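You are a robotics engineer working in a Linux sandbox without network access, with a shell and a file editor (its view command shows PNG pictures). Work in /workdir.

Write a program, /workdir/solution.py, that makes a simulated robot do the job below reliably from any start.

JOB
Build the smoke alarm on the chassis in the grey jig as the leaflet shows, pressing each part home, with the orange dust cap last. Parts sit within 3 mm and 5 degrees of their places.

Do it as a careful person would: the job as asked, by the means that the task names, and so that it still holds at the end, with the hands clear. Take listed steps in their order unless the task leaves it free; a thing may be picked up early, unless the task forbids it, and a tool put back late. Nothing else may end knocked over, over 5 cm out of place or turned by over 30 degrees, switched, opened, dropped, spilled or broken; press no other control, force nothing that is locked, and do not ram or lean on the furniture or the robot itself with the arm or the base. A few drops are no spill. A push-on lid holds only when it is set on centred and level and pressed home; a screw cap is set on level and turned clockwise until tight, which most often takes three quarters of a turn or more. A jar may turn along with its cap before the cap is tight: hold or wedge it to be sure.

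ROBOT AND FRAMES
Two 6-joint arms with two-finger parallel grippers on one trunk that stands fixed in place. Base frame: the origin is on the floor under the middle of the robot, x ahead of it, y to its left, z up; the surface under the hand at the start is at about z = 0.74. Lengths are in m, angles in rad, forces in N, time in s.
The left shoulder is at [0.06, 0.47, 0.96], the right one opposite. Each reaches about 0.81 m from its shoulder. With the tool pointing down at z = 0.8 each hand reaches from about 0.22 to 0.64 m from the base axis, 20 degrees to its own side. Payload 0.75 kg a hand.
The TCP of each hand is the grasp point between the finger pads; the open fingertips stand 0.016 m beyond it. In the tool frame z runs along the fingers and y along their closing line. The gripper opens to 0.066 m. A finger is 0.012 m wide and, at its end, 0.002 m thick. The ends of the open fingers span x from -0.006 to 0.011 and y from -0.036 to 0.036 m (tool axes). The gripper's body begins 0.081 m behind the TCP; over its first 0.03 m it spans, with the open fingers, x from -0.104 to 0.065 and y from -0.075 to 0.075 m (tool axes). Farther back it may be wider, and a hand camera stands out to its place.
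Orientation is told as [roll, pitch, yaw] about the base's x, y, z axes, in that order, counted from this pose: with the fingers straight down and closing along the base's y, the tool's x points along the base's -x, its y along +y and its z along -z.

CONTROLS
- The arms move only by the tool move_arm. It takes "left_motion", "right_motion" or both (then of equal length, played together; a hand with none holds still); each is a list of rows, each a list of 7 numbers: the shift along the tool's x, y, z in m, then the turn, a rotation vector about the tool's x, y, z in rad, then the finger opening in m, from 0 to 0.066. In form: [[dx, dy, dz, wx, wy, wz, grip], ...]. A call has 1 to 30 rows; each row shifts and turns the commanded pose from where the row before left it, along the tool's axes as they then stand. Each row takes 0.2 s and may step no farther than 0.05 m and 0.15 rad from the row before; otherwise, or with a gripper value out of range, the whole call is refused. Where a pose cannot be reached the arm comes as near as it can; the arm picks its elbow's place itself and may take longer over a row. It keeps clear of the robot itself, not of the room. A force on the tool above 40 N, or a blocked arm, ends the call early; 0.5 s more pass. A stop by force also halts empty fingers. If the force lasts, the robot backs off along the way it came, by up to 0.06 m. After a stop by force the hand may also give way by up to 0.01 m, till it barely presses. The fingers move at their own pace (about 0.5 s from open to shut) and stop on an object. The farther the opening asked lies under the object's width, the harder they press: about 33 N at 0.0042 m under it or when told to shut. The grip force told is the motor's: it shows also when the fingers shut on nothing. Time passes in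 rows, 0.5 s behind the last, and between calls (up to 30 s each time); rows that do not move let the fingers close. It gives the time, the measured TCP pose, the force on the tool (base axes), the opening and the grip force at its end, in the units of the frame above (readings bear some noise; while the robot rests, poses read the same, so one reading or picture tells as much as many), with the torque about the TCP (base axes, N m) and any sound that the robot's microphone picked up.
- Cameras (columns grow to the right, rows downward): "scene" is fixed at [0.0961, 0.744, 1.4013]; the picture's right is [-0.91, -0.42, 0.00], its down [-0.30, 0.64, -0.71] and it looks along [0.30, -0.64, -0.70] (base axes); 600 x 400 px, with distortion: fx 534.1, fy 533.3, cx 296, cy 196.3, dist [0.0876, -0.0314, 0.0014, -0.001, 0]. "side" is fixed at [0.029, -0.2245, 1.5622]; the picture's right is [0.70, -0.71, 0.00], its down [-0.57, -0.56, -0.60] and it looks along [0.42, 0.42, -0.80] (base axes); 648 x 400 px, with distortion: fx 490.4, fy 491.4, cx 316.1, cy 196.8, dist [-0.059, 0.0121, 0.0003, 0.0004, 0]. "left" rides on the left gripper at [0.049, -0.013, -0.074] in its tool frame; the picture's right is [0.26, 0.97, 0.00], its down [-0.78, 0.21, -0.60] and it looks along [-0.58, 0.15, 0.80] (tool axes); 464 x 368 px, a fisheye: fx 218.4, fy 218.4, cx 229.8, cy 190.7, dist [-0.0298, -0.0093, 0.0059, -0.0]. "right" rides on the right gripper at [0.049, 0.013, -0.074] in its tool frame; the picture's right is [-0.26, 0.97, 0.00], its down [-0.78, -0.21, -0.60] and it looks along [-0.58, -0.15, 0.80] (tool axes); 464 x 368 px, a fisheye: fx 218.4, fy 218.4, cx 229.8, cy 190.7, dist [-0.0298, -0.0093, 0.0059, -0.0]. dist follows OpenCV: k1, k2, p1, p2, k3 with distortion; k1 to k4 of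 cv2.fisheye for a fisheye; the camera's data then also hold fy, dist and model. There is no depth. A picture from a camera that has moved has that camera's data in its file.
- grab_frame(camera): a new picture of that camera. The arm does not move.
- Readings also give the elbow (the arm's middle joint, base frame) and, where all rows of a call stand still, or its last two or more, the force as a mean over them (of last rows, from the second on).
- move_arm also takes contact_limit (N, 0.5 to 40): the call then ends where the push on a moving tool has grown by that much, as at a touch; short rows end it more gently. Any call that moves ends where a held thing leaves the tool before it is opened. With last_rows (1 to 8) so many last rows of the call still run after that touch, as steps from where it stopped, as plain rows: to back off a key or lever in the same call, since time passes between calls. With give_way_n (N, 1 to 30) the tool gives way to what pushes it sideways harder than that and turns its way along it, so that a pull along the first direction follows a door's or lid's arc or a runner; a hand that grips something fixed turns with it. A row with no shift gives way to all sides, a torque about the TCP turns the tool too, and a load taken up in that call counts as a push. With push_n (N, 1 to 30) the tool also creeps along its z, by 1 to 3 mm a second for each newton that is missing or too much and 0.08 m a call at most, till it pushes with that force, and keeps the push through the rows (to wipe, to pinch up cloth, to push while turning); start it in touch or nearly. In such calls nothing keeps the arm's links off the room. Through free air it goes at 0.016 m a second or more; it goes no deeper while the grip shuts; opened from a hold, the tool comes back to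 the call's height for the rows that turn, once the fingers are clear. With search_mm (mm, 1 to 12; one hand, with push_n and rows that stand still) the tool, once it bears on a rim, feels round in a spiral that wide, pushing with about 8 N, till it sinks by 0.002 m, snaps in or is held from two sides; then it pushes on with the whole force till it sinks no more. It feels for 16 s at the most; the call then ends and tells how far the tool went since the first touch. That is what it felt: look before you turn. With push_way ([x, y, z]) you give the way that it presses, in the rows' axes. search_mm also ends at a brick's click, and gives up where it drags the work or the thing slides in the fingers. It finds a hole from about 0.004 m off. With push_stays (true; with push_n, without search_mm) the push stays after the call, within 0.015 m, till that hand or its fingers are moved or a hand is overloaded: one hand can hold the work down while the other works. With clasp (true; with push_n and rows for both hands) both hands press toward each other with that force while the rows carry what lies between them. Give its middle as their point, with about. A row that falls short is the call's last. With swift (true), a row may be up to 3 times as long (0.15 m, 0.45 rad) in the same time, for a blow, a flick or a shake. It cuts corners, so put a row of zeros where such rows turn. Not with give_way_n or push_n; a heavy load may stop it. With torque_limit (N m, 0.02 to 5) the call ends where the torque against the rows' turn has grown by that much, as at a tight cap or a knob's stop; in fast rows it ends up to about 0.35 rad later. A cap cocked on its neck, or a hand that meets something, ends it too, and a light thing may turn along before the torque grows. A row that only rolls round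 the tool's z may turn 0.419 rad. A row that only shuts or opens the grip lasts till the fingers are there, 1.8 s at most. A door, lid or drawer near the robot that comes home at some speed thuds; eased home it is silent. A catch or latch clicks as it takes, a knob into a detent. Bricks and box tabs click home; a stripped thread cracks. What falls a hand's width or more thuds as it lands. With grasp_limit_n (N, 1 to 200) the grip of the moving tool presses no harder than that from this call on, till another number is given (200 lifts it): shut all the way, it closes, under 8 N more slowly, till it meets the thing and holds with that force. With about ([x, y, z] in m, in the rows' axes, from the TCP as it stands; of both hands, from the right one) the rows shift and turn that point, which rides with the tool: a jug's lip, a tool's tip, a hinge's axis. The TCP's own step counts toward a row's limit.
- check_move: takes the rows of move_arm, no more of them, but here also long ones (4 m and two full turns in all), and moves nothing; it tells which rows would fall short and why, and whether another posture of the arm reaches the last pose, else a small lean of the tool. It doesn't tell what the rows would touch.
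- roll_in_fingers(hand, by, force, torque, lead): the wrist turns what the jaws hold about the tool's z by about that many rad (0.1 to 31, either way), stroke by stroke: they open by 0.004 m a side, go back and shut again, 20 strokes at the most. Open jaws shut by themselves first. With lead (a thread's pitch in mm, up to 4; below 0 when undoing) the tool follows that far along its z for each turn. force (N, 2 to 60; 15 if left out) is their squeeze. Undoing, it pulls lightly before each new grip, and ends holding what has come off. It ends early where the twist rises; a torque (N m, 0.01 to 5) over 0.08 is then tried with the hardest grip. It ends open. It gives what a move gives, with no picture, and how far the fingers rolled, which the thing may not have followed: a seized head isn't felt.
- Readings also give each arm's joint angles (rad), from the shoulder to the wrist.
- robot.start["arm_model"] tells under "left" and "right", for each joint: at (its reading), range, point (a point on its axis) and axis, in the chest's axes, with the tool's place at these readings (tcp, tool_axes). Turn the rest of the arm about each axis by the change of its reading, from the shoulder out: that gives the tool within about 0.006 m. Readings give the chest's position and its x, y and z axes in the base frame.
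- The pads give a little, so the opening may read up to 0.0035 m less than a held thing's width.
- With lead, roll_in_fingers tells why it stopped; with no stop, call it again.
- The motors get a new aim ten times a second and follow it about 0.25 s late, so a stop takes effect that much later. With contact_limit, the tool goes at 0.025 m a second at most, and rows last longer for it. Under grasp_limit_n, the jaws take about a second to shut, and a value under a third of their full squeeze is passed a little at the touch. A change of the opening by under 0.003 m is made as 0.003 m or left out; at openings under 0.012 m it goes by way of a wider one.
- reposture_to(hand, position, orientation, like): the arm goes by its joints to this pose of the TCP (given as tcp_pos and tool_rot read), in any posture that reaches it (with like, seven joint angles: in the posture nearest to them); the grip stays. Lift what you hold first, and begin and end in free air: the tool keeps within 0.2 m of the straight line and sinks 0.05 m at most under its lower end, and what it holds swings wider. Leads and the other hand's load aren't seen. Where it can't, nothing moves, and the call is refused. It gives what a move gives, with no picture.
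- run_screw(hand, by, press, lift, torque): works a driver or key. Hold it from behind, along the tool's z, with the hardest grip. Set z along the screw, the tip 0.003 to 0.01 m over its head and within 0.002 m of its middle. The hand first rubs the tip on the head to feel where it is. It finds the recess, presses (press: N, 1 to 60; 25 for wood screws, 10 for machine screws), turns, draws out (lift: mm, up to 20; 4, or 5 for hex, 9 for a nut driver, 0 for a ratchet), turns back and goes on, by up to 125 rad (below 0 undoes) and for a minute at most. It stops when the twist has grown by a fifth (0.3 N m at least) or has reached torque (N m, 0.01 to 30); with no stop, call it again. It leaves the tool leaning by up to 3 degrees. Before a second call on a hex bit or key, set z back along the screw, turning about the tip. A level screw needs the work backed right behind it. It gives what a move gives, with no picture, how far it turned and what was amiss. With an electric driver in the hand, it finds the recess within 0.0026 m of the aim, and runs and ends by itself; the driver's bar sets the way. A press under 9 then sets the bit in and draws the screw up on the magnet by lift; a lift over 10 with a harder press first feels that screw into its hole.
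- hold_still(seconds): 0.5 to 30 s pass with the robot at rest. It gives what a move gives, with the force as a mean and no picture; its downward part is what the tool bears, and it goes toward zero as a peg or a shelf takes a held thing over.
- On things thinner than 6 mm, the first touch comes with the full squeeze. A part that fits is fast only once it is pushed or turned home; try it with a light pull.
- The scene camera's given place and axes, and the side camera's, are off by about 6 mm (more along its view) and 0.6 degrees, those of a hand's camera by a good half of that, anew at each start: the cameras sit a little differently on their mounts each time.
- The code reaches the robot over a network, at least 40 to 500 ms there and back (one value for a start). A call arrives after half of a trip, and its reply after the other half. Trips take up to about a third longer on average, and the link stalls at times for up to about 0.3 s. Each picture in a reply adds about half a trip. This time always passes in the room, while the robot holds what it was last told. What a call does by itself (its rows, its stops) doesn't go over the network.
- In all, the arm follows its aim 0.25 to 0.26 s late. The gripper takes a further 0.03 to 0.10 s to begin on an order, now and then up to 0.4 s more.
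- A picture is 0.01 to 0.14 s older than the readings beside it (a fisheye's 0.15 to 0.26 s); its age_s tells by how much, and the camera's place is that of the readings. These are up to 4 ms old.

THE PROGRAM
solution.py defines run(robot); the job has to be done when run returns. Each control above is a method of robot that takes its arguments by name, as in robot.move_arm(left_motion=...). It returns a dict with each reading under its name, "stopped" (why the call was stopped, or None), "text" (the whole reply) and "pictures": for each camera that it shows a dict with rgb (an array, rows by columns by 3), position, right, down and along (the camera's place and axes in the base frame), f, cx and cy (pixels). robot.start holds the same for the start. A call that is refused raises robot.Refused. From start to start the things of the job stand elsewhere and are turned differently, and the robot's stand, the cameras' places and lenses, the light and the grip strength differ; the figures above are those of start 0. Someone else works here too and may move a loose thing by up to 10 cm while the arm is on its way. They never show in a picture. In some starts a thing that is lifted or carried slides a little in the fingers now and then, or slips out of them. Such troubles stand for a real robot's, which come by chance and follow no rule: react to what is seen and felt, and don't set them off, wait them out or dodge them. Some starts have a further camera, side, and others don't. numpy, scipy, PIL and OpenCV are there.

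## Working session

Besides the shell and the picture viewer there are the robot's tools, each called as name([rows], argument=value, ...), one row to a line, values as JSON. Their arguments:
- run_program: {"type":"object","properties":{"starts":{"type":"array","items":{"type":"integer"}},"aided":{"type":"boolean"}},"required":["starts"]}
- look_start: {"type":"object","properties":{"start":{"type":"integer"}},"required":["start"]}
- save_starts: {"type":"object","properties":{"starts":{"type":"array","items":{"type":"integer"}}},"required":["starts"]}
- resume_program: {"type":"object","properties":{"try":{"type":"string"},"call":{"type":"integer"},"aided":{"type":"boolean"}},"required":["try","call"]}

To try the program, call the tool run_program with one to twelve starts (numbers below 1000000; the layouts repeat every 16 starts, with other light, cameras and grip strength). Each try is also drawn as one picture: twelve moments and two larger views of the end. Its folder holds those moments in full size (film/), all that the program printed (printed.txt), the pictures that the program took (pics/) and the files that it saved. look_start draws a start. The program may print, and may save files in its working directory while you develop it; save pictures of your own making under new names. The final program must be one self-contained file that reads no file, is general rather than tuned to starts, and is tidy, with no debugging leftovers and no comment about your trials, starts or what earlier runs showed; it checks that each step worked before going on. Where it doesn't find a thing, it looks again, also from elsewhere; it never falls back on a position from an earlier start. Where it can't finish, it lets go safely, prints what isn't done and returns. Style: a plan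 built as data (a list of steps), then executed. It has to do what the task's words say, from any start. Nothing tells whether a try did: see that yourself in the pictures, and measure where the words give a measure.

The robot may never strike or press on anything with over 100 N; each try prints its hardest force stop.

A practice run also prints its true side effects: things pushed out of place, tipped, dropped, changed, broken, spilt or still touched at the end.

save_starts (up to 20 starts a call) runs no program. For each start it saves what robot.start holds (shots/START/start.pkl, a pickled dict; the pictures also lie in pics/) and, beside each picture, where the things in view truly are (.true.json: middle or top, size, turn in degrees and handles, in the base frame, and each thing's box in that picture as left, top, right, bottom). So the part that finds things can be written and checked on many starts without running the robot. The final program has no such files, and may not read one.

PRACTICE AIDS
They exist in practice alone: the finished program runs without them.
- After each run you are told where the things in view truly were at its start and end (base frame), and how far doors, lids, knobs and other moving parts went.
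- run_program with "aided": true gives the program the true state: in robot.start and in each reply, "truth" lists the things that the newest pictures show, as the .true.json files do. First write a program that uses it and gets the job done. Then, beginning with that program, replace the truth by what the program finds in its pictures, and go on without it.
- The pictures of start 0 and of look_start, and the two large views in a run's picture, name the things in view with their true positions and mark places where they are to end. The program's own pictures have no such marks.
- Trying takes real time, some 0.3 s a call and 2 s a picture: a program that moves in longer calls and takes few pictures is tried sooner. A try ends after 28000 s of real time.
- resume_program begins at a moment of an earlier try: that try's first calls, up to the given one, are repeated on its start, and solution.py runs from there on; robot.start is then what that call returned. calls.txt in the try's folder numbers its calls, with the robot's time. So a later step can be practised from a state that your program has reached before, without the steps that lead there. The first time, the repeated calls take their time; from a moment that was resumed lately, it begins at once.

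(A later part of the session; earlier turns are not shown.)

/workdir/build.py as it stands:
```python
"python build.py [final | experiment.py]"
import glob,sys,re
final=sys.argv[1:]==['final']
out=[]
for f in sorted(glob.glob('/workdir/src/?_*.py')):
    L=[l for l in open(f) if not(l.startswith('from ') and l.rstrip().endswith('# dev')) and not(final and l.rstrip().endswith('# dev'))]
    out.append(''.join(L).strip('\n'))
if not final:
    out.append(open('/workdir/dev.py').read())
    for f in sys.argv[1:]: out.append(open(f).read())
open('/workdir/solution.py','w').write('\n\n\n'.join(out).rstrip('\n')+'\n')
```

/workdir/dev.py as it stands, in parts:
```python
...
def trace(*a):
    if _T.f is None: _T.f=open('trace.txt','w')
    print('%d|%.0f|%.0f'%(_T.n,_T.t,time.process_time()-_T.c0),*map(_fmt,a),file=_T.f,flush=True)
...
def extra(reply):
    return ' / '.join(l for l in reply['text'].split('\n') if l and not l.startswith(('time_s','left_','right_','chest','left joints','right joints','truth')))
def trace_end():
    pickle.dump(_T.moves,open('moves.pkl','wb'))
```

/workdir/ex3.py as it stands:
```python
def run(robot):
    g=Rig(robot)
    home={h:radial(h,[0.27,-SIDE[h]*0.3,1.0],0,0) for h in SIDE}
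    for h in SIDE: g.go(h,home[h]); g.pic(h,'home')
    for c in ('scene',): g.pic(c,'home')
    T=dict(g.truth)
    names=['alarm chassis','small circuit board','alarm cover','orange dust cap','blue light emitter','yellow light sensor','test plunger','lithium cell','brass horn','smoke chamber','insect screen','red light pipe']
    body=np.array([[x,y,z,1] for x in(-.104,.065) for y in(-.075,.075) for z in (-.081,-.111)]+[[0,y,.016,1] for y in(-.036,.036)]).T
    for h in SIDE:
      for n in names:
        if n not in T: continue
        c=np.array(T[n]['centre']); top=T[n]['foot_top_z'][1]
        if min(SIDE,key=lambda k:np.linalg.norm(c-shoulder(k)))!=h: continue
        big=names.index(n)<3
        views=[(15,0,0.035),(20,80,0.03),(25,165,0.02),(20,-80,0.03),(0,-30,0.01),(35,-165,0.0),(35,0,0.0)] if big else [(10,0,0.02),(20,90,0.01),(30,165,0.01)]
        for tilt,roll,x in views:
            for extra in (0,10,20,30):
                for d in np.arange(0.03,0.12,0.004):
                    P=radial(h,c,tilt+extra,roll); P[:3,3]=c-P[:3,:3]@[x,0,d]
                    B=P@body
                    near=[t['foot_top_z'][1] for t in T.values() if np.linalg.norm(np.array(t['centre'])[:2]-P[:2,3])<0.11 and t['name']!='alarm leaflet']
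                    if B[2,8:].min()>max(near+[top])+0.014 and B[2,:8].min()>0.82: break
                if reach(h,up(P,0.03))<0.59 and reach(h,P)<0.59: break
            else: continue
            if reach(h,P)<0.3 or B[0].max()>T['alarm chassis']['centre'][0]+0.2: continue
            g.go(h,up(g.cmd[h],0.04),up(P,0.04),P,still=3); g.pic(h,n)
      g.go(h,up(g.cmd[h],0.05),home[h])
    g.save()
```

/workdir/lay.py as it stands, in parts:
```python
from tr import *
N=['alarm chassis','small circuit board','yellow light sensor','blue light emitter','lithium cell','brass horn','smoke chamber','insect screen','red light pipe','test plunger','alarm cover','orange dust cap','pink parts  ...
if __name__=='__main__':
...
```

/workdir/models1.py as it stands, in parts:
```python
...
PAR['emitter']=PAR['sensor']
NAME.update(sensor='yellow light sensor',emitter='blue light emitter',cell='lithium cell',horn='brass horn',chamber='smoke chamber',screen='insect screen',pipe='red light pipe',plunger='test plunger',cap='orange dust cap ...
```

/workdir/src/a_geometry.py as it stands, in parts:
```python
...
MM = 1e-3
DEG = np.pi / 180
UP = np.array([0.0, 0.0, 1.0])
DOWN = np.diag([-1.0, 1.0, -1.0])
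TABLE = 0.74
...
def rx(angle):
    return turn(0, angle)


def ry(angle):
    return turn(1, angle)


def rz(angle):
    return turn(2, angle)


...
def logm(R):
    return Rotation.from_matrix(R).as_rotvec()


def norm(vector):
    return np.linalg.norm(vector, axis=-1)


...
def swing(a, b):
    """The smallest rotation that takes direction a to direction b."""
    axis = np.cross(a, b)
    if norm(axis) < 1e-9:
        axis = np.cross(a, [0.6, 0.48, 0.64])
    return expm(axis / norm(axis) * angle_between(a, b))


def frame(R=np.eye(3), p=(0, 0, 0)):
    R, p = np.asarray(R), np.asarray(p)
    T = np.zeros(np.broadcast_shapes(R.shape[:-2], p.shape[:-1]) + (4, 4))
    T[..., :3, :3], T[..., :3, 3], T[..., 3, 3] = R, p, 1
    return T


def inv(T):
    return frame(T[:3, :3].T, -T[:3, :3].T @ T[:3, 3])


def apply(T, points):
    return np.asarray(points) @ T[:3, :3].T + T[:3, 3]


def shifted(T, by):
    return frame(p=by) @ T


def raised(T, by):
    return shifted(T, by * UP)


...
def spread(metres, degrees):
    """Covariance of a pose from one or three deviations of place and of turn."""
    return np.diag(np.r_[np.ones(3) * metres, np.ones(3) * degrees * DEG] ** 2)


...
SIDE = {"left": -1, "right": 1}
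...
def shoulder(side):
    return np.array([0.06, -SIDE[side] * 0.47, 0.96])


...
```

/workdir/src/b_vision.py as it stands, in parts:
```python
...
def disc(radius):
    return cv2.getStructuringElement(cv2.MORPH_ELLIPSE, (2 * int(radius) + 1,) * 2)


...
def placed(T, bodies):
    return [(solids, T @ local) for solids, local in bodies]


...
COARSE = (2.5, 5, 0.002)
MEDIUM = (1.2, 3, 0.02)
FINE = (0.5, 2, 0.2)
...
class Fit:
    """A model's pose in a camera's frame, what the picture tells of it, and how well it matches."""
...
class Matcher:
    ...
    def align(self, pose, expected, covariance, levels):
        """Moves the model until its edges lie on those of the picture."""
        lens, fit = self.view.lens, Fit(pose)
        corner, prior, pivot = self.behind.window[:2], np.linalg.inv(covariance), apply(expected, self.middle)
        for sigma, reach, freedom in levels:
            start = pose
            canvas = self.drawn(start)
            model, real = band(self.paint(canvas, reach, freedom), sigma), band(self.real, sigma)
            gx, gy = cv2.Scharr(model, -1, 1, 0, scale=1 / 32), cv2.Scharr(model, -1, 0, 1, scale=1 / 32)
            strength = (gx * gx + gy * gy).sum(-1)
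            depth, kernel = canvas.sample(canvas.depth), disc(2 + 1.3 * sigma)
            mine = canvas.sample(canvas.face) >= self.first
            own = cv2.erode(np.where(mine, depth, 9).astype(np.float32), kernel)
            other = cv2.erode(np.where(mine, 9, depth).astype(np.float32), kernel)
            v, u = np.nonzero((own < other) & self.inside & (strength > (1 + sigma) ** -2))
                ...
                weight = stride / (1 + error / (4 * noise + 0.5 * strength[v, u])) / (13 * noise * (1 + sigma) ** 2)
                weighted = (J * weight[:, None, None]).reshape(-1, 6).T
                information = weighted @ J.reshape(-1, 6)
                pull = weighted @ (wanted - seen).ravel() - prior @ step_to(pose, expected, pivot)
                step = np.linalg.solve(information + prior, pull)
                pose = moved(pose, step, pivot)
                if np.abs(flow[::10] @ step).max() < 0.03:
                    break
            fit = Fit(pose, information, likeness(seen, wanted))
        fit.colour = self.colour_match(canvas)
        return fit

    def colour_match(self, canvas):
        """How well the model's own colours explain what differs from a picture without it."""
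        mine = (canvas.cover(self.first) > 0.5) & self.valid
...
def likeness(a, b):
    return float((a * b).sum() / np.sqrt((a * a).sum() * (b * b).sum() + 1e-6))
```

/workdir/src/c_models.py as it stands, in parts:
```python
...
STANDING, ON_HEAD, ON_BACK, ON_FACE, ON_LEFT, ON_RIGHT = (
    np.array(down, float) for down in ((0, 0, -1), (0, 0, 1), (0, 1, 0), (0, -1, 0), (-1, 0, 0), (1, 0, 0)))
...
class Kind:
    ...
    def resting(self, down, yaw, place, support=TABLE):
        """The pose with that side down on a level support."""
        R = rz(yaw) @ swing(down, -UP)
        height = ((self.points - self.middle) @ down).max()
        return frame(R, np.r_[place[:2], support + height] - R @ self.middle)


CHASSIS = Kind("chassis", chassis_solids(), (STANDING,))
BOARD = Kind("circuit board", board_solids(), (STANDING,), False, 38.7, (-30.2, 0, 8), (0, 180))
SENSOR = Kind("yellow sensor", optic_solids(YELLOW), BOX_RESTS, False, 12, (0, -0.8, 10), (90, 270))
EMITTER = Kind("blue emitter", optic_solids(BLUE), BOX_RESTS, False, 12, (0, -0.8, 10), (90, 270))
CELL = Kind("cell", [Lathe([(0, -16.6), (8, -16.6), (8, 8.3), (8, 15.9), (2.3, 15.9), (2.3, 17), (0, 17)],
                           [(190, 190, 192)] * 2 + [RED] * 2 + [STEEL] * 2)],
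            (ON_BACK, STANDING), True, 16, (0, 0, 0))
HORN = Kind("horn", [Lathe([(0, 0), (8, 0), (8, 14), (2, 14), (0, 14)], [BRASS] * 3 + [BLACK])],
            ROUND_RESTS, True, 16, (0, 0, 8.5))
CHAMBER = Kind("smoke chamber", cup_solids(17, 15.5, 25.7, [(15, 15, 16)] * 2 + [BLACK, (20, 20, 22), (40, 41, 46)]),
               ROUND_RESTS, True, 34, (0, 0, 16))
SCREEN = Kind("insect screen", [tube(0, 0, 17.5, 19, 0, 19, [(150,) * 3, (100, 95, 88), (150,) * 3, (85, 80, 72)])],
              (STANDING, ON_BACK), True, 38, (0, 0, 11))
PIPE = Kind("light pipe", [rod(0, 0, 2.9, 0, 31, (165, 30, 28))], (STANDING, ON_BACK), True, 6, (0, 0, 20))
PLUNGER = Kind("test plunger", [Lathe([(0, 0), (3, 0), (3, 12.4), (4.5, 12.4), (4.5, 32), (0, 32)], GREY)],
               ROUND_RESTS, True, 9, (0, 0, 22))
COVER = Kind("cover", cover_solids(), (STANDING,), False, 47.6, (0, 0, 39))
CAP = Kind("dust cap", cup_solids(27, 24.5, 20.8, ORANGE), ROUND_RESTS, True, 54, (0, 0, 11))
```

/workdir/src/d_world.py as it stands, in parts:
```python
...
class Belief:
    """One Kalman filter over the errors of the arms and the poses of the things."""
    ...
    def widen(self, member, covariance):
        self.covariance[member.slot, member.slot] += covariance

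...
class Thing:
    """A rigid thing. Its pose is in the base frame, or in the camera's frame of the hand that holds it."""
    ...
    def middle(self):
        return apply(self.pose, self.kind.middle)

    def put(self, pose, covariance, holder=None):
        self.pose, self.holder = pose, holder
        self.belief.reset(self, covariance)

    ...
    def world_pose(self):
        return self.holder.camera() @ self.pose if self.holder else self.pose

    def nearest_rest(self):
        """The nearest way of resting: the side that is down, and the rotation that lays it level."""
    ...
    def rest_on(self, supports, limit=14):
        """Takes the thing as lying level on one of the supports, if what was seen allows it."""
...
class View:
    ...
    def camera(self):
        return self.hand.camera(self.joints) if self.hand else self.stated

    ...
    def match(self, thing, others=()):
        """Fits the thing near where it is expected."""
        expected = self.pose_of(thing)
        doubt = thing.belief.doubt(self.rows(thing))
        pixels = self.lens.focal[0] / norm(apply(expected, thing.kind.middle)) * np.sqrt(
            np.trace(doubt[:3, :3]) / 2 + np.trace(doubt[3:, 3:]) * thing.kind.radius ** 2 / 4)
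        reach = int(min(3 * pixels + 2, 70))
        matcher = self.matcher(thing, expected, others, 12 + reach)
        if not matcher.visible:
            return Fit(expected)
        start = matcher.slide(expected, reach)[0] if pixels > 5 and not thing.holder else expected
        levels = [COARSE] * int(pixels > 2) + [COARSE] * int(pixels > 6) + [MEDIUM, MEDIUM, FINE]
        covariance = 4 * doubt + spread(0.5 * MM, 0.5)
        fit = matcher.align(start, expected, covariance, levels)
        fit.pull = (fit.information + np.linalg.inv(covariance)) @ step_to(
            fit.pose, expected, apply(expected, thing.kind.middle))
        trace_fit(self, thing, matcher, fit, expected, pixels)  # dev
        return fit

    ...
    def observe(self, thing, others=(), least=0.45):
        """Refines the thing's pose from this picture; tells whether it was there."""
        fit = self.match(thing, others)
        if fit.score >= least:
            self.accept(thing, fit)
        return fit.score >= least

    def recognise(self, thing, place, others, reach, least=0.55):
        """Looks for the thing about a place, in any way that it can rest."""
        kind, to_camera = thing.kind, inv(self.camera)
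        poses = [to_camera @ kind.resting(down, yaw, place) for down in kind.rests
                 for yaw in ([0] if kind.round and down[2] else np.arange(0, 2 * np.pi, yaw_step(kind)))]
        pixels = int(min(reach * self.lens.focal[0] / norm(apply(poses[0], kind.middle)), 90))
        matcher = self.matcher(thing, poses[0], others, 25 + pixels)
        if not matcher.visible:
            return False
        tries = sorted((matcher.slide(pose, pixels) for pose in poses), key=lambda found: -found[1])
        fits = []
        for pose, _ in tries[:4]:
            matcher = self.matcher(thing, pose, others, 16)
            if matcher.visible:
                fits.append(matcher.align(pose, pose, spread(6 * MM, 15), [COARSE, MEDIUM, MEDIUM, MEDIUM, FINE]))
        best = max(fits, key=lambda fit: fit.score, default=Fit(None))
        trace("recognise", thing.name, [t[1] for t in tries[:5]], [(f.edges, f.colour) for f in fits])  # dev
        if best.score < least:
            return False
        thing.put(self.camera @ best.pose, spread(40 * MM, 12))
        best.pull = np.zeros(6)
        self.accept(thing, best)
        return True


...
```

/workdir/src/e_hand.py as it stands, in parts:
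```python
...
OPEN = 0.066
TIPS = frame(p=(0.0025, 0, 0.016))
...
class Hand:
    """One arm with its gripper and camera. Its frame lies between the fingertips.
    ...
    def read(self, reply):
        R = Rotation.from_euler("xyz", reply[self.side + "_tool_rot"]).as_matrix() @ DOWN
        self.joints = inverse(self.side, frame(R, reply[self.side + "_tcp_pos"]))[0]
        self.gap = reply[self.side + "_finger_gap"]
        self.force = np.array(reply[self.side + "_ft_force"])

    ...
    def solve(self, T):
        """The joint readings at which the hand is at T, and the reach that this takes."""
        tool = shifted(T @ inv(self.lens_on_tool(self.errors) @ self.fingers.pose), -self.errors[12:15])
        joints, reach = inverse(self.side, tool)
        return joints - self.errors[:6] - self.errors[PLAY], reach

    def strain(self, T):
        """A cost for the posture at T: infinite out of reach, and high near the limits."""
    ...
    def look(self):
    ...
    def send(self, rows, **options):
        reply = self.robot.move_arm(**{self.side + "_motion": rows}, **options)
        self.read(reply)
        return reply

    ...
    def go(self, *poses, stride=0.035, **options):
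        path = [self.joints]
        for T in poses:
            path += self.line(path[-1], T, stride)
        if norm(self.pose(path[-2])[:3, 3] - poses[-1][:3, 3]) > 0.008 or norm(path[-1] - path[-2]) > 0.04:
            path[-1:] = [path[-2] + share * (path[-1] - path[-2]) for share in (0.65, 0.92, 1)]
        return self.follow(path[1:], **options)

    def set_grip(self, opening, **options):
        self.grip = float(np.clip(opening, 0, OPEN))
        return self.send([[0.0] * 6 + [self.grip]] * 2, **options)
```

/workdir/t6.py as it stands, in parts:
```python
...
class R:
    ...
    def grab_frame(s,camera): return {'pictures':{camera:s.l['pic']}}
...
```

```bash
cd /workdir/src && python - <<'E'
s=open('b_vision.py').read()
s=s.replace('''        for sigma, reach, freedom in levels:
            start = pose
''','''        levels, repeats = list(levels), 6
        while levels:
            sigma, reach, freedom = levels[0]
            start = pose
''').replace('''            fit = Fit(pose, information, likeness(seen, wanted))
''','''            fit = Fit(pose, information, likeness(seen, wanted))
            if repeats and np.percentile(norm(pixels - np.c_[u, v]), 90) > 0.2 + 0.6 * sigma:
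                repeats -= 1
            else:
                levels.pop(0)
''')
open('b_vision.py','w').write(s)
s=open('d_world.py').read()
s=s.replace("[COARSE] * int(pixels > 2) + [COARSE] * int(pixels > 6) + [MEDIUM, MEDIUM, FINE]","[COARSE] * int(pixels > 3) + [MEDIUM, FINE]").replace("[COARSE, MEDIUM, MEDIUM, MEDIUM, FINE]","[COARSE, MEDIUM, FINE]")
open('d_world.py','w').write(s)
E
cat > f_planner.py <<'E'
from e_hand import *  # dev

# ---------------------------------------------------------------- room for the hands, and grasps

AREA = np.array([[0.1, -0.7], [1.0, 0.7]])


def finger_cloud(opening):
    """Points on the outside of the fingers, in the hand's frame."""
    sections = [(0, -5, 5, 2), (-7, -7.5, 6.5, 4.2), (-15, -10.2, 8.2, 6.6), (-25, -13.7, 10.3, 9.8),
                (-38, -18.2, 13, 13.8), (-54, -24, 16.4, 18.8), (-70, -29.7, 24.7, 24)]
    return np.array([(x, side * (opening / MM / 2 - 0.096 * z + out), z) for z, x0, x1, thick in sections
                     for x in (x0, (x0 + x1) / 2, x1) for out in (0, thick) for side in (-1, 1)]) * MM


BODY_CLOUD = np.array(
    [(x, y, z) for z in (-97, -127) for x in (-106, -65, -22, 20, 62) for y in (-75, -37, 0, 37, 75)]
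    + [(x, y, -82) for x in (35, 60) for y in (-25, 25)]
    + [(x, y, z) for z in (-170, -215, -250) for x in (-40, 40) for y in (-40, 40)]) * MM


class Relief:
    """The height of what stands on the table, millimetre by millimetre."""

    def __init__(self, ground, things):
        self.fine = ground.copy()
        for thing in things:
            solids = [apply(T, solid.points) for solids, T in placed(thing.pose, thing.bodies) for solid in solids]
            for points in solids:
                cells = np.round((points[:, 1::-1] - AREA[0, ::-1]) / MM).astype(np.int32)
                x, y, width, height = cv2.boundingRect(cells)
                patch = self.fine[max(y, 0):y + height, max(x, 0):x + width]
                mask = np.zeros(patch.shape, np.float32)
                if mask.size:
                    cv2.fillConvexPoly(mask, cv2.convexHull(cells) - (max(x, 0), max(y, 0)), points[:, 2].max())
                    np.maximum(patch, mask, out=patch)
        self.grown = {}

    def height(self, points, margin):
        """The greatest height within the margin, in mm, of each point."""
        if margin not in self.grown:
            kernel = disc(margin) if margin < 8 else np.ones((2 * margin + 1,) * 2, np.uint8)
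            self.grown[margin] = cv2.dilate(self.fine, kernel)
        cells = np.clip(((points[..., :2] - AREA[0]) / MM + 0.5).astype(int), 0, np.array(self.fine.shape) - 1)
        return self.grown[margin][cells[..., 0], cells[..., 1]]

    def clearance(self, poses, cloud, margin):
        """How far the cloud stays above everything, for each pose."""
        points = cloud @ np.swapaxes(poses[..., :3, :3], -1, -2) + poses[..., None, :3, 3]
        return (points[..., 2] - self.height(points, margin)).min(-1)


def bare_table():
    return np.full(np.round((AREA[1] - AREA[0]) / MM).astype(int), TABLE, np.float32)


def opening_for(kind):
    return min(kind.width + 16, OPEN / MM) * MM


def lean_of(poses):
    return np.arccos(np.clip(-poses[..., 2, 2], -1, 1))


class Grasps:
    """The ways to take a sort of part, as hand poses in its frame: by closing direction, then by the rest."""
    DEPTHS = (2.5 * MM, 0.0)

    def __init__(self, kind):
        self.kind = kind
        leans = np.arange(-180, 180, 7.5) if len(kind.rests) > 1 else np.arange(-45, 46, 7.5)
        closing, lean, depth = np.meshgrid(np.array(kind.closings) * DEG, leans * DEG, self.DEPTHS, indexing="ij")
        R = rz(closing) @ ry(lean) @ DOWN
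        shape = (len(kind.closings), -1) if kind.round else (1, -1)
        self.poses = frame(R, np.array(kind.pinch) * MM + depth[..., None] * R[..., 2]).reshape(*shape, 4, 4)
        self.shallow = np.where(depth > 0, 0, 0.5).reshape(shape)

    def costs(self, hand, poses, relief, opening):
        """What it costs to have the hand at each pose; infinite where it cannot be."""
        cost = np.full(poses.shape[:-2], np.inf)
        steep = lean_of(poses) < 58 * DEG
        cost[steep] = hand.strain(poses[steep])
        able = np.isfinite(cost)
        poses, fingers = poses[able], finger_cloud(opening)
        room = np.where(relief.clearance(poses, BODY_CLOUD, 22) < 4 * MM, np.inf, 0)
        for margin, least, penalty in ((1, 0.4 * MM, 60), (3, 0.4 * MM, 2), (6, 0.4 * MM, 0.7), (1, 2 * MM, 0.5)):
            room += penalty * (relief.clearance(poses, fingers, margin) < least)
        room[(fingers @ poses[:, 2, :3].T + poses[:, 2, 3]).min(0) < TABLE + 0.4 * MM] = np.inf
        sight = np.arccos(-poses[:, 2, :3] @ [-0.5, 0, 0.866])
        cost[able] += room + (lean_of(poses) / (30 * DEG)) ** 2 + (np.maximum(sight - 45 * DEG, 0) / (30 * DEG)) ** 2
        return cost

    def table(self, hands, part_poses, relief):
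        """Costs by part pose, hand, closing direction and grasp."""
        poses = np.array(part_poses)[:, None, None] @ self.poses
        return np.stack([self.costs(hand, poses, relief, opening_for(self.kind)) + self.shallow for hand in hands], 1)


@dataclass
class Transfer:
    """One pick: which hand takes the part how, and where it goes if that is not yet its seat."""
    hand: Hand
    grasp: np.ndarray
    stop: np.ndarray = None


REGRASP = 7.0


def plan_transfer(hands, thing, seat, stops, relief, shunned):
    """The first transfer of the cheapest chain that brings the thing to its seat by way of the stops."""
    grasps = Grasps(thing.kind)
    start, goal = grasps.table(hands, [thing.pose, seat], relief)
    for hand, grasp in shunned:
        alike = np.einsum("...ij,ij", grasps.poses[..., :3, :3], grasp[:3, :3]) > 1 + 2 * np.cos(25 * DEG)
        start[hands.index(hand), alike] += 4
    onward, via = 2 * goal.min(1), np.full(goal.min(1).shape, -1)
    if not (start.min(1) + onward).min() < REGRASP and len(stops):
        between = grasps.table(hands, stops, relief).min(2)
        for _ in range(3):
            through = between + (between + onward).min((1, 2))[:, None, None] + REGRASP
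            via = np.where(through.min(0) < onward, through.argmin(0), via)
            onward = np.minimum(through.min(0), onward)
    total = start + onward[:, None]
    if not np.isfinite(total.min()):
        return None
    hand, closing, grasp = np.unravel_index(total.argmin(), total.shape)
    trace("plan", thing.name, hands[hand].side, "cost", total.min(), start[hand, closing, grasp], "via", via[hand, grasp], "lean", lean_of(thing.pose @ grasps.poses[closing, grasp]) / DEG)  # dev
    return Transfer(hands[hand], grasps.poses[closing, grasp], stops[via[hand, grasp]] if via[hand, grasp] >= 0 else None)
E
cat > h_job.py <<'E'
from f_planner import *  # dev

# ---------------------------------------------------------------- the job


@dataclass
class Step:
    """One part to fit: its seat in the frame of what carries it, and how far it goes in."""
    kind: Kind
    carrier: Kind
    seat: np.ndarray
    travel: float
    push: float = 15


def at(x, y, z, R=np.eye(3)):
    return frame(R, np.array([x, y, z]) * MM)


PLAN = [
    Step(BOARD, CHASSIS, at(0, 0, 20.6), 9 * MM),
    Step(SENSOR, BOARD, at(0, -6.74, 1.6), 4 * MM),
    Step(EMITTER, BOARD, at(0, 6.74, 1.6), 4 * MM),
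    Step(CELL, BOARD, at(-30.2, 0, 10.7, rx(-np.pi / 2)), 10 * MM),
    Step(HORN, BOARD, at(30.3, 0, 1.6), 4 * MM),
    Step(CHAMBER, BOARD, at(0, 0, 1.6), 4 * MM),
    Step(SCREEN, CHAMBER, at(0, 0, 1.6), 24.5 * MM),
    Step(PIPE, CHASSIS, at(19.55, -33.85, 17.9), 11.5 * MM),
    Step(PLUNGER, CHASSIS, at(-19.55, -33.85, 17.9), 11.5 * MM),
    Step(COVER, CHASSIS, at(0, 0, 17.4), 7 * MM),
    Step(CAP, COVER, at(0, 0, 30), 19 * MM),
]


class Job:
    def __init__(self, robot):
        self.robot, self.belief = robot, Belief()
        self.hands = [Hand(robot, self.belief, side) for side in SIDE]
        self.base = Thing(self.belief, CHASSIS)
        self.parts = {step.kind: Thing(self.belief, step.kind) for step in PLAN}
        self.places = {CHASSIS: frame()}
        self.ground = bare_table()
        self.parked = set()

    # What stands where

    def loose(self):
        return [part for part in self.parts.values() if part.pose is not None and not part.fitted]

    def near(self, point, distance=0.12):
        """The things that may show beside the point in a picture."""
        return [thing for thing in [self.base] + self.loose() if thing.pose is not None
                and (thing.holder or norm(thing.middle - point) < distance + thing.kind.radius)]

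    def relief(self, without=None):
        things = [thing for thing in [self.base] + self.loose()
                  if thing is not without and thing.pose is not None and not thing.holder]
        return Relief(self.ground, things)

    def seat(self, step):
        return self.base.pose @ self.places[step.carrier] @ step.seat

    # Moving about

    def clear_along(self, hand, path, relief, margin):
        poses = np.array([hand.pose(q) for q in path])
        cloud = finger_cloud(hand.gap)
        if hand.held:
            cloud = np.vstack([cloud, apply(inv(hand.fingers.pose) @ hand.held.pose, hand.held.kind.points)])
        return min(relief.clearance(poses, cloud, margin).min(), relief.clearance(poses, BODY_CLOUD, 30).min())

    def travel(self, hand, goal, still=1):
        """Goes up as far as the way needs, across, and down to the goal."""
        for other in self.hands:
            if other is not hand:
                self.park(other)
        self.parked.discard(hand)
        relief, start = self.relief(), hand.pose()
        for height in np.arange(min(start[2, 3], goal[2, 3]), TABLE + 0.22, 0.01):
            first, second = (raised(T, max(height - T[2, 3], 0)) for T in (start, goal))
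            begin = hand.solve(first)[0]
            if self.clear_along(hand, [begin] + hand.line(begin, second, 0.012), relief, 15) > 0.016:
                break
        way = [first] * int(first[2, 3] > start[2, 3] + MM) + [second] * int(second[2, 3] > goal[2, 3] + MM)
        return hand.go(*way, goal, still=still)

    def park(self, hand):
        if hand not in self.parked:
            self.parked.add(hand)
            start = hand.pose()
            rest = frame(rz(SIDE[hand.side] * 0.3) @ DOWN, (0.33, -SIDE[hand.side] * 0.40, 0.96))
            hand.go(raised(start, max(TABLE + 0.11 - start[2, 3], 0.002)), rest, still=0)

    def viewpoint(self, hands, point, distance, unlike=()):
        """The best hand and pose to see the point from, along none of the given lines of sight."""
        spin, lean = np.meshgrid(np.arange(0, 360, 15) * DEG, np.arange(-45, 46, 7.5) * DEG)
        R = (rz(spin) @ ry(lean) @ DOWN).reshape(-1, 3, 3)
        poses = frame(R, point - R @ [0.004 + 0.25 * distance, 0, distance])
        relief, options = self.relief(), []
        room = np.minimum(relief.clearance(poses, finger_cloud(OPEN), 15), relief.clearance(poses, BODY_CLOUD, 30))
        for hand in hands:
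            sight = point - (poses @ inv(hand.fingers.pose))[:, :3, 3]
            sight /= norm(sight)[:, None]
            cost = hand.strain(poses) + (np.arccos(-sight[:, 2]) / (35 * DEG)) ** 2 + 0.5 * (lean.ravel() / 0.5) ** 2
            cost += 0.4 * norm(hand.solve(poses)[0] - hand.joints) + (hand in self.parked) + 50 * (room < 0.014)
            for line in unlike:
                cost += 6 * np.maximum(1 - np.arccos(np.clip(sight @ line, -1, 1)) / (40 * DEG), 0)
            options.append((cost.min(), hand, poses[cost.argmin()]))
        cost, hand, pose = min(options, key=lambda option: option[0])
        if cost > 40 and distance < 0.3:
            return self.viewpoint(hands, point, distance + 0.025, unlike)
        return hand, pose

    def look_at(self, point, distance, hands=None, unlike=()):
        hand, pose = self.viewpoint(hands or self.hands, point, distance, unlike)
        if not hand.held:
            hand.grip = OPEN
        self.travel(hand, pose, still=2)
        return hand.look()

    # Getting to know the arms

    def measure_fingers(self, hand):
        for opening in (0.02, 0.04, OPEN):
            hand.set_grip(opening)
            hand.look().observe(hand.fingers, least=0.3)

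    def calibrate(self, hand, place):
        """Views of the chassis from several sides tell how far the arm is from its readings."""
        lines = []
        for distance in (0.16, 0.11, 0.08, 0.11):
            point = place if self.base.pose is None else self.base.middle
            view = self.look_at(point, distance, [hand], lines)
            if self.base.pose is None:
                view.recognise(self.base, point, [], 0.06, 0.3)
                self.base.rest_on([TABLE], np.inf)
            view.observe(self.base)
            lines.append((point - view.camera[:3, 3]) / norm(point - view.camera[:3, 3]))

    # Finding a part

    def examine(self, part, place):
        """Finds the part's pose about a place, from two sides."""
        distance = 0.035 + 0.8 * part.kind.radius
        part.pose = None
        view = self.look_at(place, distance + 0.015)
        if not view.recognise(part, place, self.near(place), 0.025):
            return False
        line = (part.middle - view.camera[:3, 3]) / norm(part.middle - view.camera[:3, 3])
        view = self.look_at(part.middle, distance, [view.hand], [line])
        if not view.observe(part, self.near(part.middle)):
            return False
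        part.rest_on([TABLE, TABLE + 6 * MM])
        return True

    # Taking and setting down

    def close_in(self, hand, aim, heights, watch):
        """Comes down on a pose by stages, looking and correcting at each."""
        for height in heights:
            hand.go(raised(aim(), height), stride=0.008, still=2)
            if not watch(hand.look()):
                return False
        return True

    def pick(self, part, transfer):
        hand, kind = transfer.hand, part.kind
        hand.grip = opening_for(kind)
        top = apply(part.pose, kind.points)[:, 2].max() - (part.pose @ transfer.grasp)[2, 3]
        self.travel(hand, raised(part.pose @ transfer.grasp, top + 0.025), still=2)
        if not hand.look().observe(part, self.near(part.middle)):
            return False
        if not self.close_in(hand, lambda: part.pose @ transfer.grasp, [top + 0.006],
                             lambda view: view.observe(part, self.near(part.middle))):
            return False
        self.arrive(hand, part.pose @ transfer.grasp, 1.2 * MM)
        hand.look().observe(part, self.near(part.middle))
        self.arrive(hand, part.pose @ transfer.grasp, 1.2 * MM)
        hand.set_grip(0, grasp_limit_n=kind.squeeze)
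        trace("gripped", hand.gap / MM, "hand in part", (inv(part.pose) @ hand.pose())[:3, 3] / MM)  # dev
        if abs(hand.gap - kind.width * MM) > 4.5 * MM:
            hand.set_grip(opening_for(kind))
            return False
        in_hand = inv(hand.pose()) @ part.pose
        in_hand = shifted(in_hand, [0, -apply(in_hand, np.array(kind.pinch) * MM)[1], 0])
        axes = np.kron(np.eye(2), hand.fingers.pose[:3, :3])
        part.put(hand.fingers.pose @ in_hand, axes @ spread([MM, 0.4 * MM, MM], [2, 3, 2]) @ axes.T, hand)
        hand.held = part
        hand.look().observe(part, self.near(hand.pose()[:3, 3]))
        hand.go(raised(hand.pose(), 0.03), stride=0.01)
        return self.check_hold(hand, hand.look())

    def arrive(self, hand, goal, tolerance, tries=3):
        for _ in range(tries):
            if norm(hand.pose()[:3, 3] - goal[:3, 3]) < tolerance:
                break
            hand.go(goal, stride=0.006)

    def check_hold(self, hand, view):
        part = hand.held
        axes = np.kron(np.eye(2), hand.fingers.pose[:3, :3])
        self.belief.widen(part, axes @ spread([0.4 * MM, 0.1 * MM, 0.4 * MM], [0.5, 1.5, 0.5]) @ axes.T)
        seen = view.observe(part, self.near(hand.pose()[:3, 3]), 0.3)
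        trace("in hand", apply(inv(hand.fingers.pose) @ part.pose, np.array(part.kind.pinch) * MM) / MM, (inv(hand.fingers.pose) @ part.pose)[:3, 2])  # dev
        return seen

    def hand_for(self, hand, target):
        """Where the hand has to be for what it holds to be at the target."""
        return target @ inv(hand.held.pose) @ hand.fingers.pose

    def best_spin(self, hand, target):
        """Of the poses that are all one to a round part, the easiest for the hand."""
        kind = hand.held.kind
        if not kind.round:
            return frame()
        spins = frame(rz(np.arange(0, 360, 7.5) * DEG))
        cost = Grasps(kind).costs(hand, self.hand_for(hand, target @ spins), self.relief(), opening_for(kind) - 0.008)
        return spins[cost.argmin()]

    def release(self, hand):
        part, hand.held = hand.held, None
        part.put(part.world_pose(), spread(1.5 * MM, 3))
        hand.set_grip(hand.gap + 0.009)
        hand.go(raised(hand.pose(), 0.04), stride=0.01, still=2)

    def put_down(self, hand, stop):
        stop = stop @ self.best_spin(hand, stop)
        self.travel(hand, raised(self.hand_for(hand, stop), 0.02), still=2)
        self.check_hold(hand, hand.look())
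        hand.go(raised(self.hand_for(hand, stop), 0.006), stride=0.008)
        hand.go(self.hand_for(hand, stop), stride=0.003)
        self.release(hand)

    def stops(self, part, seat):
        """Poses on free patches of the table where the part could be taken anew."""
        kind, relief = part.kind, self.relief(part)
        grid = np.stack(np.meshgrid(np.arange(0.29, 0.56, 0.015), np.arange(-0.33, 0.34, 0.015)), -1).reshape(-1, 2)
        free = grid[relief.height(grid, int(kind.radius / MM) + 22) < TABLE + MM]
        if not len(free):
            return []
        spots = [free[norm(free - (0.33, 0)).argmin()], free[norm(free - part.middle[:2]).argmin()]]
        while len(spots) < 12:
            spots.append(free[norm(free[:, None] - spots).min(1).argmax()])
        rests = {tuple(part.nearest_rest()[0]), tuple(kind.rests[0]), tuple(STANDING)}
        return [kind.resting(np.array(down), yaw, spot) for spot in spots for down in rests
                for yaw in ([0] if kind.round and down[2] else np.arange(0, 360, 20) * DEG)]
E
cd .. && cat > x1.py <<'E'
NAMES={BOARD:'small circuit board',SENSOR:'yellow light sensor',EMITTER:'blue light emitter',CELL:'lithium cell',HORN:'brass horn',CHAMBER:'smoke chamber',SCREEN:'insect screen',PIPE:'red light pipe',PLUNGER:'test plunger',COVER:'alarm cover',CAP:'orange dust cap',CHASSIS:'alarm chassis'}
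class Spy:
    "keeps the truth that comes with replies"
    def __init__(s,robot): s.r=robot; s.start=robot.start; s.truth={}; s.note(robot.start); s.Refused=robot.Refused
    def note(s,r):
        for t in r.get('truth') or []: s.truth[t['name']]=t
        return r
    def __getattr__(s,k): return lambda **kw: s.note(getattr(s.r,k)(**kw))
def tell(job,kind):
    t=job.robot.truth[NAMES[kind]]; trace('TRUTH',kind.name,(np.array(t['centre'])-TABLE*UP)/MM,t['yaw'],t['tilt'])
def aided_setup(robot):
    job=Job(Spy(robot)); R=job.robot
    for h in job.hands: job.park(h)
    R.grab_frame(camera='scene')
    for h in job.hands: job.measure_fingers(h); trace('fingers',h.side,(TIPS@inv(h.fingers.pose))[:3,3]/MM)
    c=np.array(R.truth['alarm chassis']['centre'])
    for h in sorted(job.hands,key=lambda h:norm(shoulder(h.side)-c)): job.calibrate(h,c); trace('errors',h.errors[:6]/DEG,h.errors[12:18]/MM)
    trace('base',(job.base.pose[:3,3]-c)/MM,logm(job.base.pose[:3,:3])/DEG)
    off=job.base.pose[:3,3]-c; off[2]=0; job.off=off
    def rect(t,z):
        P=apply(frame(rz(t['yaw']*DEG),t['centre']+off),[(i*t['size'][0]/2,j*t['size'][1]/2,0) for i,j in((1,1),(1,-1),(-1,-1),(-1,1))])
        cv2.fillConvexPoly(job.ground,np.round((P[:,1::-1]-AREA[0,::-1])/MM).astype(np.int32),TABLE+z)
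    for n,z in(('pink parts holder',.006),('pink board rest',.014),('red tape gun',.058)):
        if n in R.truth: rect(R.truth[n],z)
    x=AREA[0,0]+np.arange(job.ground.shape[0])*MM
    job.ground=np.maximum(job.ground,(TABLE+np.clip((x-c[0]-.14)*2,0,.27))[:,None]*(np.abs(AREA[0,1]+np.arange(job.ground.shape[1])*MM-c[1]-.02)<.25)).astype(np.float32)
    for k,p in job.parts.items():
        t=R.truth.get(NAMES[k])
        if t: p.put(k.resting(k.rests[0],0,t['centre']+off,t['foot_top_z'][0]),spread(.005,30))
    return job
def fetch(job,step):
    part=job.parts[step.kind]
    for _ in range(5):
        if not job.examine(part,np.array(job.robot.truth[NAMES[step.kind]]['centre'])+job.off): trace('not found'); continue
        tell(job,step.kind); trace('est',(part.middle-job.off-TABLE*UP)/MM)
        t=plan_transfer(job.hands,part,job.seat(step),job.stops(part,job.seat(step)),job.relief(part),[])
        if t is None: trace('no plan'); return
        if not job.pick(part,t):
            trace('pick failed')
            if t.hand.held: job.release(t.hand)
            continue
        if t.stop is None: return t.hand
        job.put_down(t.hand,t.stop); t.hand.look()
def offset(job,hand,step):
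    P=inv(job.seat(step))@hand.held.world_pose(); R=job.seat(step)[:3,:3]
    return R@P[:3,3]/MM,R@(logm(P[:3,:3]) if not step.kind.round else logm(swing(UP,P[:3,2])))/DEG
def hover(job,hand,step):
    spin=job.best_spin(hand,job.seat(step))
    aim=lambda:job.hand_for(hand,job.seat(step)@spin)
    def watch(view):
        view.observe(job.base,job.near(job.base.middle,0)); job.check_hold(hand,view); trace('OFFSET',*offset(job,hand,step)); return True
    extra_h=0.016 if step.kind in(CHAMBER,) else 0.028 if step.kind is COVER else 0
    job.travel(hand,raised(aim(),step.travel+0.02+extra_h),still=2); watch(hand.look())
    job.close_in(hand,aim,[step.travel+0.007,step.travel+0.002],watch)
    return aim,watch
def fitted(job,step):
    part=job.parts[step.kind]; part.fitted=True
    job.places[step.kind]=job.places[step.carrier]@step.seat; job.base.bodies=job.base.bodies+[(step.kind.solids,job.places[step.kind])]
def after(job,hand,step):
    part=job.parts[step.kind]
    v=hand.look(); v.observe(job.base,job.near(job.base.middle,0)); v.observe(part,[job.base])
    P=inv(job.seat(step))@part.pose; trace('AFTER',step.kind.name,P[:3,3]/MM,logm(P[:3,:3])/DEG); tell(job,step.kind)
    return P
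def run(robot):
    try:
        job=aided_setup(robot)
        for step in PLAN[:2]:
            hand=fetch(job,step)
            if hand is None: break
            aim,watch=hover(job,hand,step)
            r=hand.go(raised(aim(),-0.003),stride=0.002,contact_limit=8); watch(hand.look())
            way=[float(x) for x in hand.pose()[:3,:3].T@-UP]
            r=hand.send([[0.]*6+[hand.grip]]*8,push_n=20,push_way=way,search_mm=3); trace('search',hand.force,r['stopped'],extra(r)); watch(hand.look())
            job.release(hand); after(job,hand,step); fitted(job,step)
    finally: trace_end()
E
python build.py x1.py && python -c "import solution"
```

```text
(no output)
```

run_program(starts=[13,11,0], aided=true)

```text
start 13: the program ran to its end; ended at 201 s after 94 calls; force stops 0; side effects: none; picture: runs/008_start13/film.png
truly, at the start (base frame, m): insect screen middle [0.411, 0.015, 0.755], turned 156.0 degrees; test plunger middle [0.436, 0.225, 0.756], turned 157.0 degrees; red light pipe middle [0.41, -0.046, 0.761], turned 90.0 degrees; small circuit board middle [0.342, 0.131, 0.747], turned 173.0 degrees; blue light emitter middle [0.419, 0.302, 0.744], turned -99.0 degrees; yellow light sensor middle [0.419, 0.124, 0.744], turned -101.0 degrees; lithium cell middle [0.281, -0.04, 0.748], turned 41.0 degrees; brass horn middle [0.434, -0.104, 0.747], turned 82.0 degrees; smoke chamber middle [0.603, -0.074, 0.753], turned 162.0 degrees; alarm cover middle [0.528, 0.314, 0.764], turned 147.0 degrees; orange dust cap middle [0.364, 0.375, 0.75], turned 103.0 degrees; pink board rest middle [0.325, 0.27, 0.747], turned -90.0 degrees; pink parts holder middle [0.44, -0.015, 0.747], turned -90.0 degrees; alarm chassis middle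 [0.52, 0.14, 0.758], turned -90.0 degrees; red tape gun middle [0.473, 0.512, 0.769], turned 5.0 degrees; alarm leaflet middle [0.766, 0.194, 0.873], turned -90.0 degrees
truly, at the end (base frame, m): insect screen middle [0.411, 0.015, 0.755], turned 156.0 degrees; test plunger middle [0.436, 0.225, 0.756], turned 157.0 degrees; red light pipe middle [0.41, -0.046, 0.761], turned 90.0 degrees; small circuit board middle [0.527, 0.137, 0.771], turned -95.0 degrees; blue light emitter middle [0.419, 0.302, 0.744], turned -99.0 degrees; yellow light sensor middle [0.488, 0.144, 0.763], turned -155.0 degrees; lithium cell middle [0.281, -0.04, 0.748], turned 41.0 degrees; brass horn middle [0.434, -0.104, 0.747], turned 82.0 degrees; smoke chamber middle [0.603, -0.074, 0.753], turned 162.0 degrees; alarm cover middle [0.528, 0.314, 0.764], turned 147.0 degrees; orange dust cap middle [0.364, 0.375, 0.75], turned 103.0 degrees; alarm chassis middle [0.52, 0.14, 0.758], turned -90.0 degrees; pink parts holder middle [0.44, -0.015, 0.747], turned -90.0 degrees; pink board rest middle [0.325, 0.27, 0.747], turned -90.0 degrees; main circuit board middle [0.465, -0.415, 0.769], turned -90.0 degrees; alarm leaflet middle [0.766, 0.194, 0.873], turned -90.0 degrees
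truly, parts that move: brown shipping carton right bottom flap turns from 90 (shut) to 0 (open) degrees: -0 at the start, -0 to -0 on the way, -0 at the end; brown shipping carton right wall turns from 90 (shut) to 0 (open) degrees: 2 at the start, 2 to 2 on the way, 2 at the end

start 11: the program ran to its end; ended at 312 s after 153 calls; force stops 5, the hardest at 46 N; side effects: fp battery tipped; fp battery was pushed out of place; fp battery was pushed out of place; fp battery is still touched; picture: runs/008_start11/film.png
truly, at the start (base frame, m): insect screen middle [0.496, -0.142, 0.753], turned 157.0 degrees; test plunger middle [0.32, 0.118, 0.756], turned 27.0 degrees; red light pipe middle [0.39, -0.099, 0.761], turned 89.0 degrees; small circuit board middle [0.361, 0.302, 0.747], turned 97.0 degrees; blue light emitter middle [0.337, 0.198, 0.744], turned 124.0 degrees; yellow light sensor middle [0.236, 0.113, 0.744], turned 38.0 degrees; lithium cell middle [0.373, 0.123, 0.748], turned -81.0 degrees; brass horn middle [0.564, 0.156, 0.747], turned -35.0 degrees; smoke chamber middle [0.581, 0.04, 0.753], turned 174.0 degrees; alarm cover middle [0.547, 0.242, 0.764], turned -86.0 degrees; orange dust cap middle [0.306, 0.056, 0.75], turned 18.0 degrees; pink parts holder middle [0.421, -0.068, 0.747], turned -91.0 degrees; pink board rest middle [0.275, 0.22, 0.747], turned -90.0 degrees; alarm chassis middle [0.47, 0.09, 0.758], turned -90.0 degrees; standby battery middle [0.525, -0.42, 0.771], turned -88.0 degrees; main circuit board middle [0.415, -0.465, 0.769], turned -90.0 degrees
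truly, at the end (base frame, m): insect screen middle [0.496, -0.142, 0.753], turned 157.0 degrees; test plunger middle [0.32, 0.118, 0.756], turned 27.0 degrees; red light pipe middle [0.39, -0.099, 0.761], turned 89.0 degrees; small circuit board middle [0.47, 0.091, 0.769], turned -88.0 degrees; blue light emitter middle [0.337, 0.198, 0.744], turned 124.0 degrees; yellow light sensor middle [0.571, -0.322, 0.744], turned 1.0 degrees; lithium cell middle [0.373, 0.123, 0.748], turned -81.0 degrees; brass horn middle [0.564, 0.156, 0.747], turned -35.0 degrees; smoke chamber middle [0.581, 0.04, 0.753], turned 174.0 degrees; alarm cover middle [0.547, 0.242, 0.764], turned -86.0 degrees; orange dust cap middle [0.305, 0.06, 0.75], turned 18.0 degrees; standby battery middle [0.651, -0.399, 0.771], turned -91.0 degrees; standby battery middle [0.508, -0.434, 0.752], turned -68.0 degrees; power supply middle [0.555, -0.54, 0.763], turned -93.0 degrees; main circuit board middle [0.413, -0.465, 0.769], turned -89.0 degrees; dark board rest middle [0.415, -0.465, 0.747], turned -90.0 degrees
truly, parts that move: brown shipping carton right bottom flap turns from 90 (shut) to 0 (open) degrees: -0 at the start, -0 to -0 on the way, -0 at the end; brown shipping carton right wall turns from 90 (shut) to 0 (open) degrees: 2 at the start, 2 to 2 on the way, 2 at the end

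start 0: the program ran to its end; ended at 188 s after 73 calls; force stops 0; side effects: none; picture: runs/008_start0/film.png
truly, at the start (base frame, m): insect screen middle [0.487, -0.067, 0.755], turned -20.0 degrees; test plunger middle [0.561, 0.25, 0.756], turned -94.0 degrees; red light pipe middle [0.418, -0.073, 0.761], turned 90.0 degrees; small circuit board middle [0.339, 0.327, 0.761], turned -125.0 degrees; blue light emitter middle [0.64, 0.128, 0.744], turned -4.0 degrees; yellow light sensor middle [0.617, 0.016, 0.744], turned -122.0 degrees; lithium cell middle [0.413, 0.134, 0.748], turned 162.0 degrees; brass horn middle [0.352, 0.065, 0.747], turned 142.0 degrees; smoke chamber middle [0.319, 0.134, 0.753], turned -5.0 degrees; alarm cover middle [0.559, 0.332, 0.764], turned -91.0 degrees; orange dust cap middle [0.451, 0.286, 0.75], turned -119.0 degrees; pink board rest middle [0.316, 0.306, 0.747], turned -94.0 degrees; alarm chassis middle [0.52, 0.14, 0.758], turned -90.0 degrees; pink parts holder middle [0.448, -0.042, 0.747], turned -90.0 degrees; red tape gun middle [0.474, 0.512, 0.769], turned 5.0 degrees; alarm leaflet middle [0.771, 0.139, 0.873], turned -89.0 degrees
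truly, at the end (base frame, m): insect screen middle [0.487, -0.067, 0.755], turned -20.0 degrees; test plunger middle [0.561, 0.25, 0.756], turned -94.0 degrees; red light pipe middle [0.418, -0.073, 0.761], turned 90.0 degrees; small circuit board middle [0.524, 0.139, 0.771], turned -88.0 degrees; blue light emitter middle [0.64, 0.128, 0.744], turned -4.0 degrees; yellow light sensor middle [0.617, 0.016, 0.744], turned -122.0 degrees; lithium cell middle [0.413, 0.134, 0.748], turned 162.0 degrees; brass horn middle [0.352, 0.065, 0.747], turned 142.0 degrees; smoke chamber middle [0.319, 0.134, 0.753], turned -5.0 degrees; alarm cover middle [0.559, 0.332, 0.764], turned -91.0 degrees; orange dust cap middle [0.451, 0.286, 0.75], turned -119.0 degrees; alarm chassis middle [0.52, 0.14, 0.758], turned -90.0 degrees; pink parts holder middle [0.448, -0.042, 0.747], turned -90.0 degrees; alarm leaflet middle [0.771, 0.139, 0.873], turned -89.0 degrees; main circuit board middle [0.465, -0.415, 0.769], turned -90.0 degrees; dark board rest middle [0.465, -0.415, 0.747], turned -90.0 degrees
truly, parts that move: brown shipping carton right bottom flap turns from 90 (shut) to 0 (open) degrees: -0 at the start, -0 to -0 on the way, -0 at the end
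```

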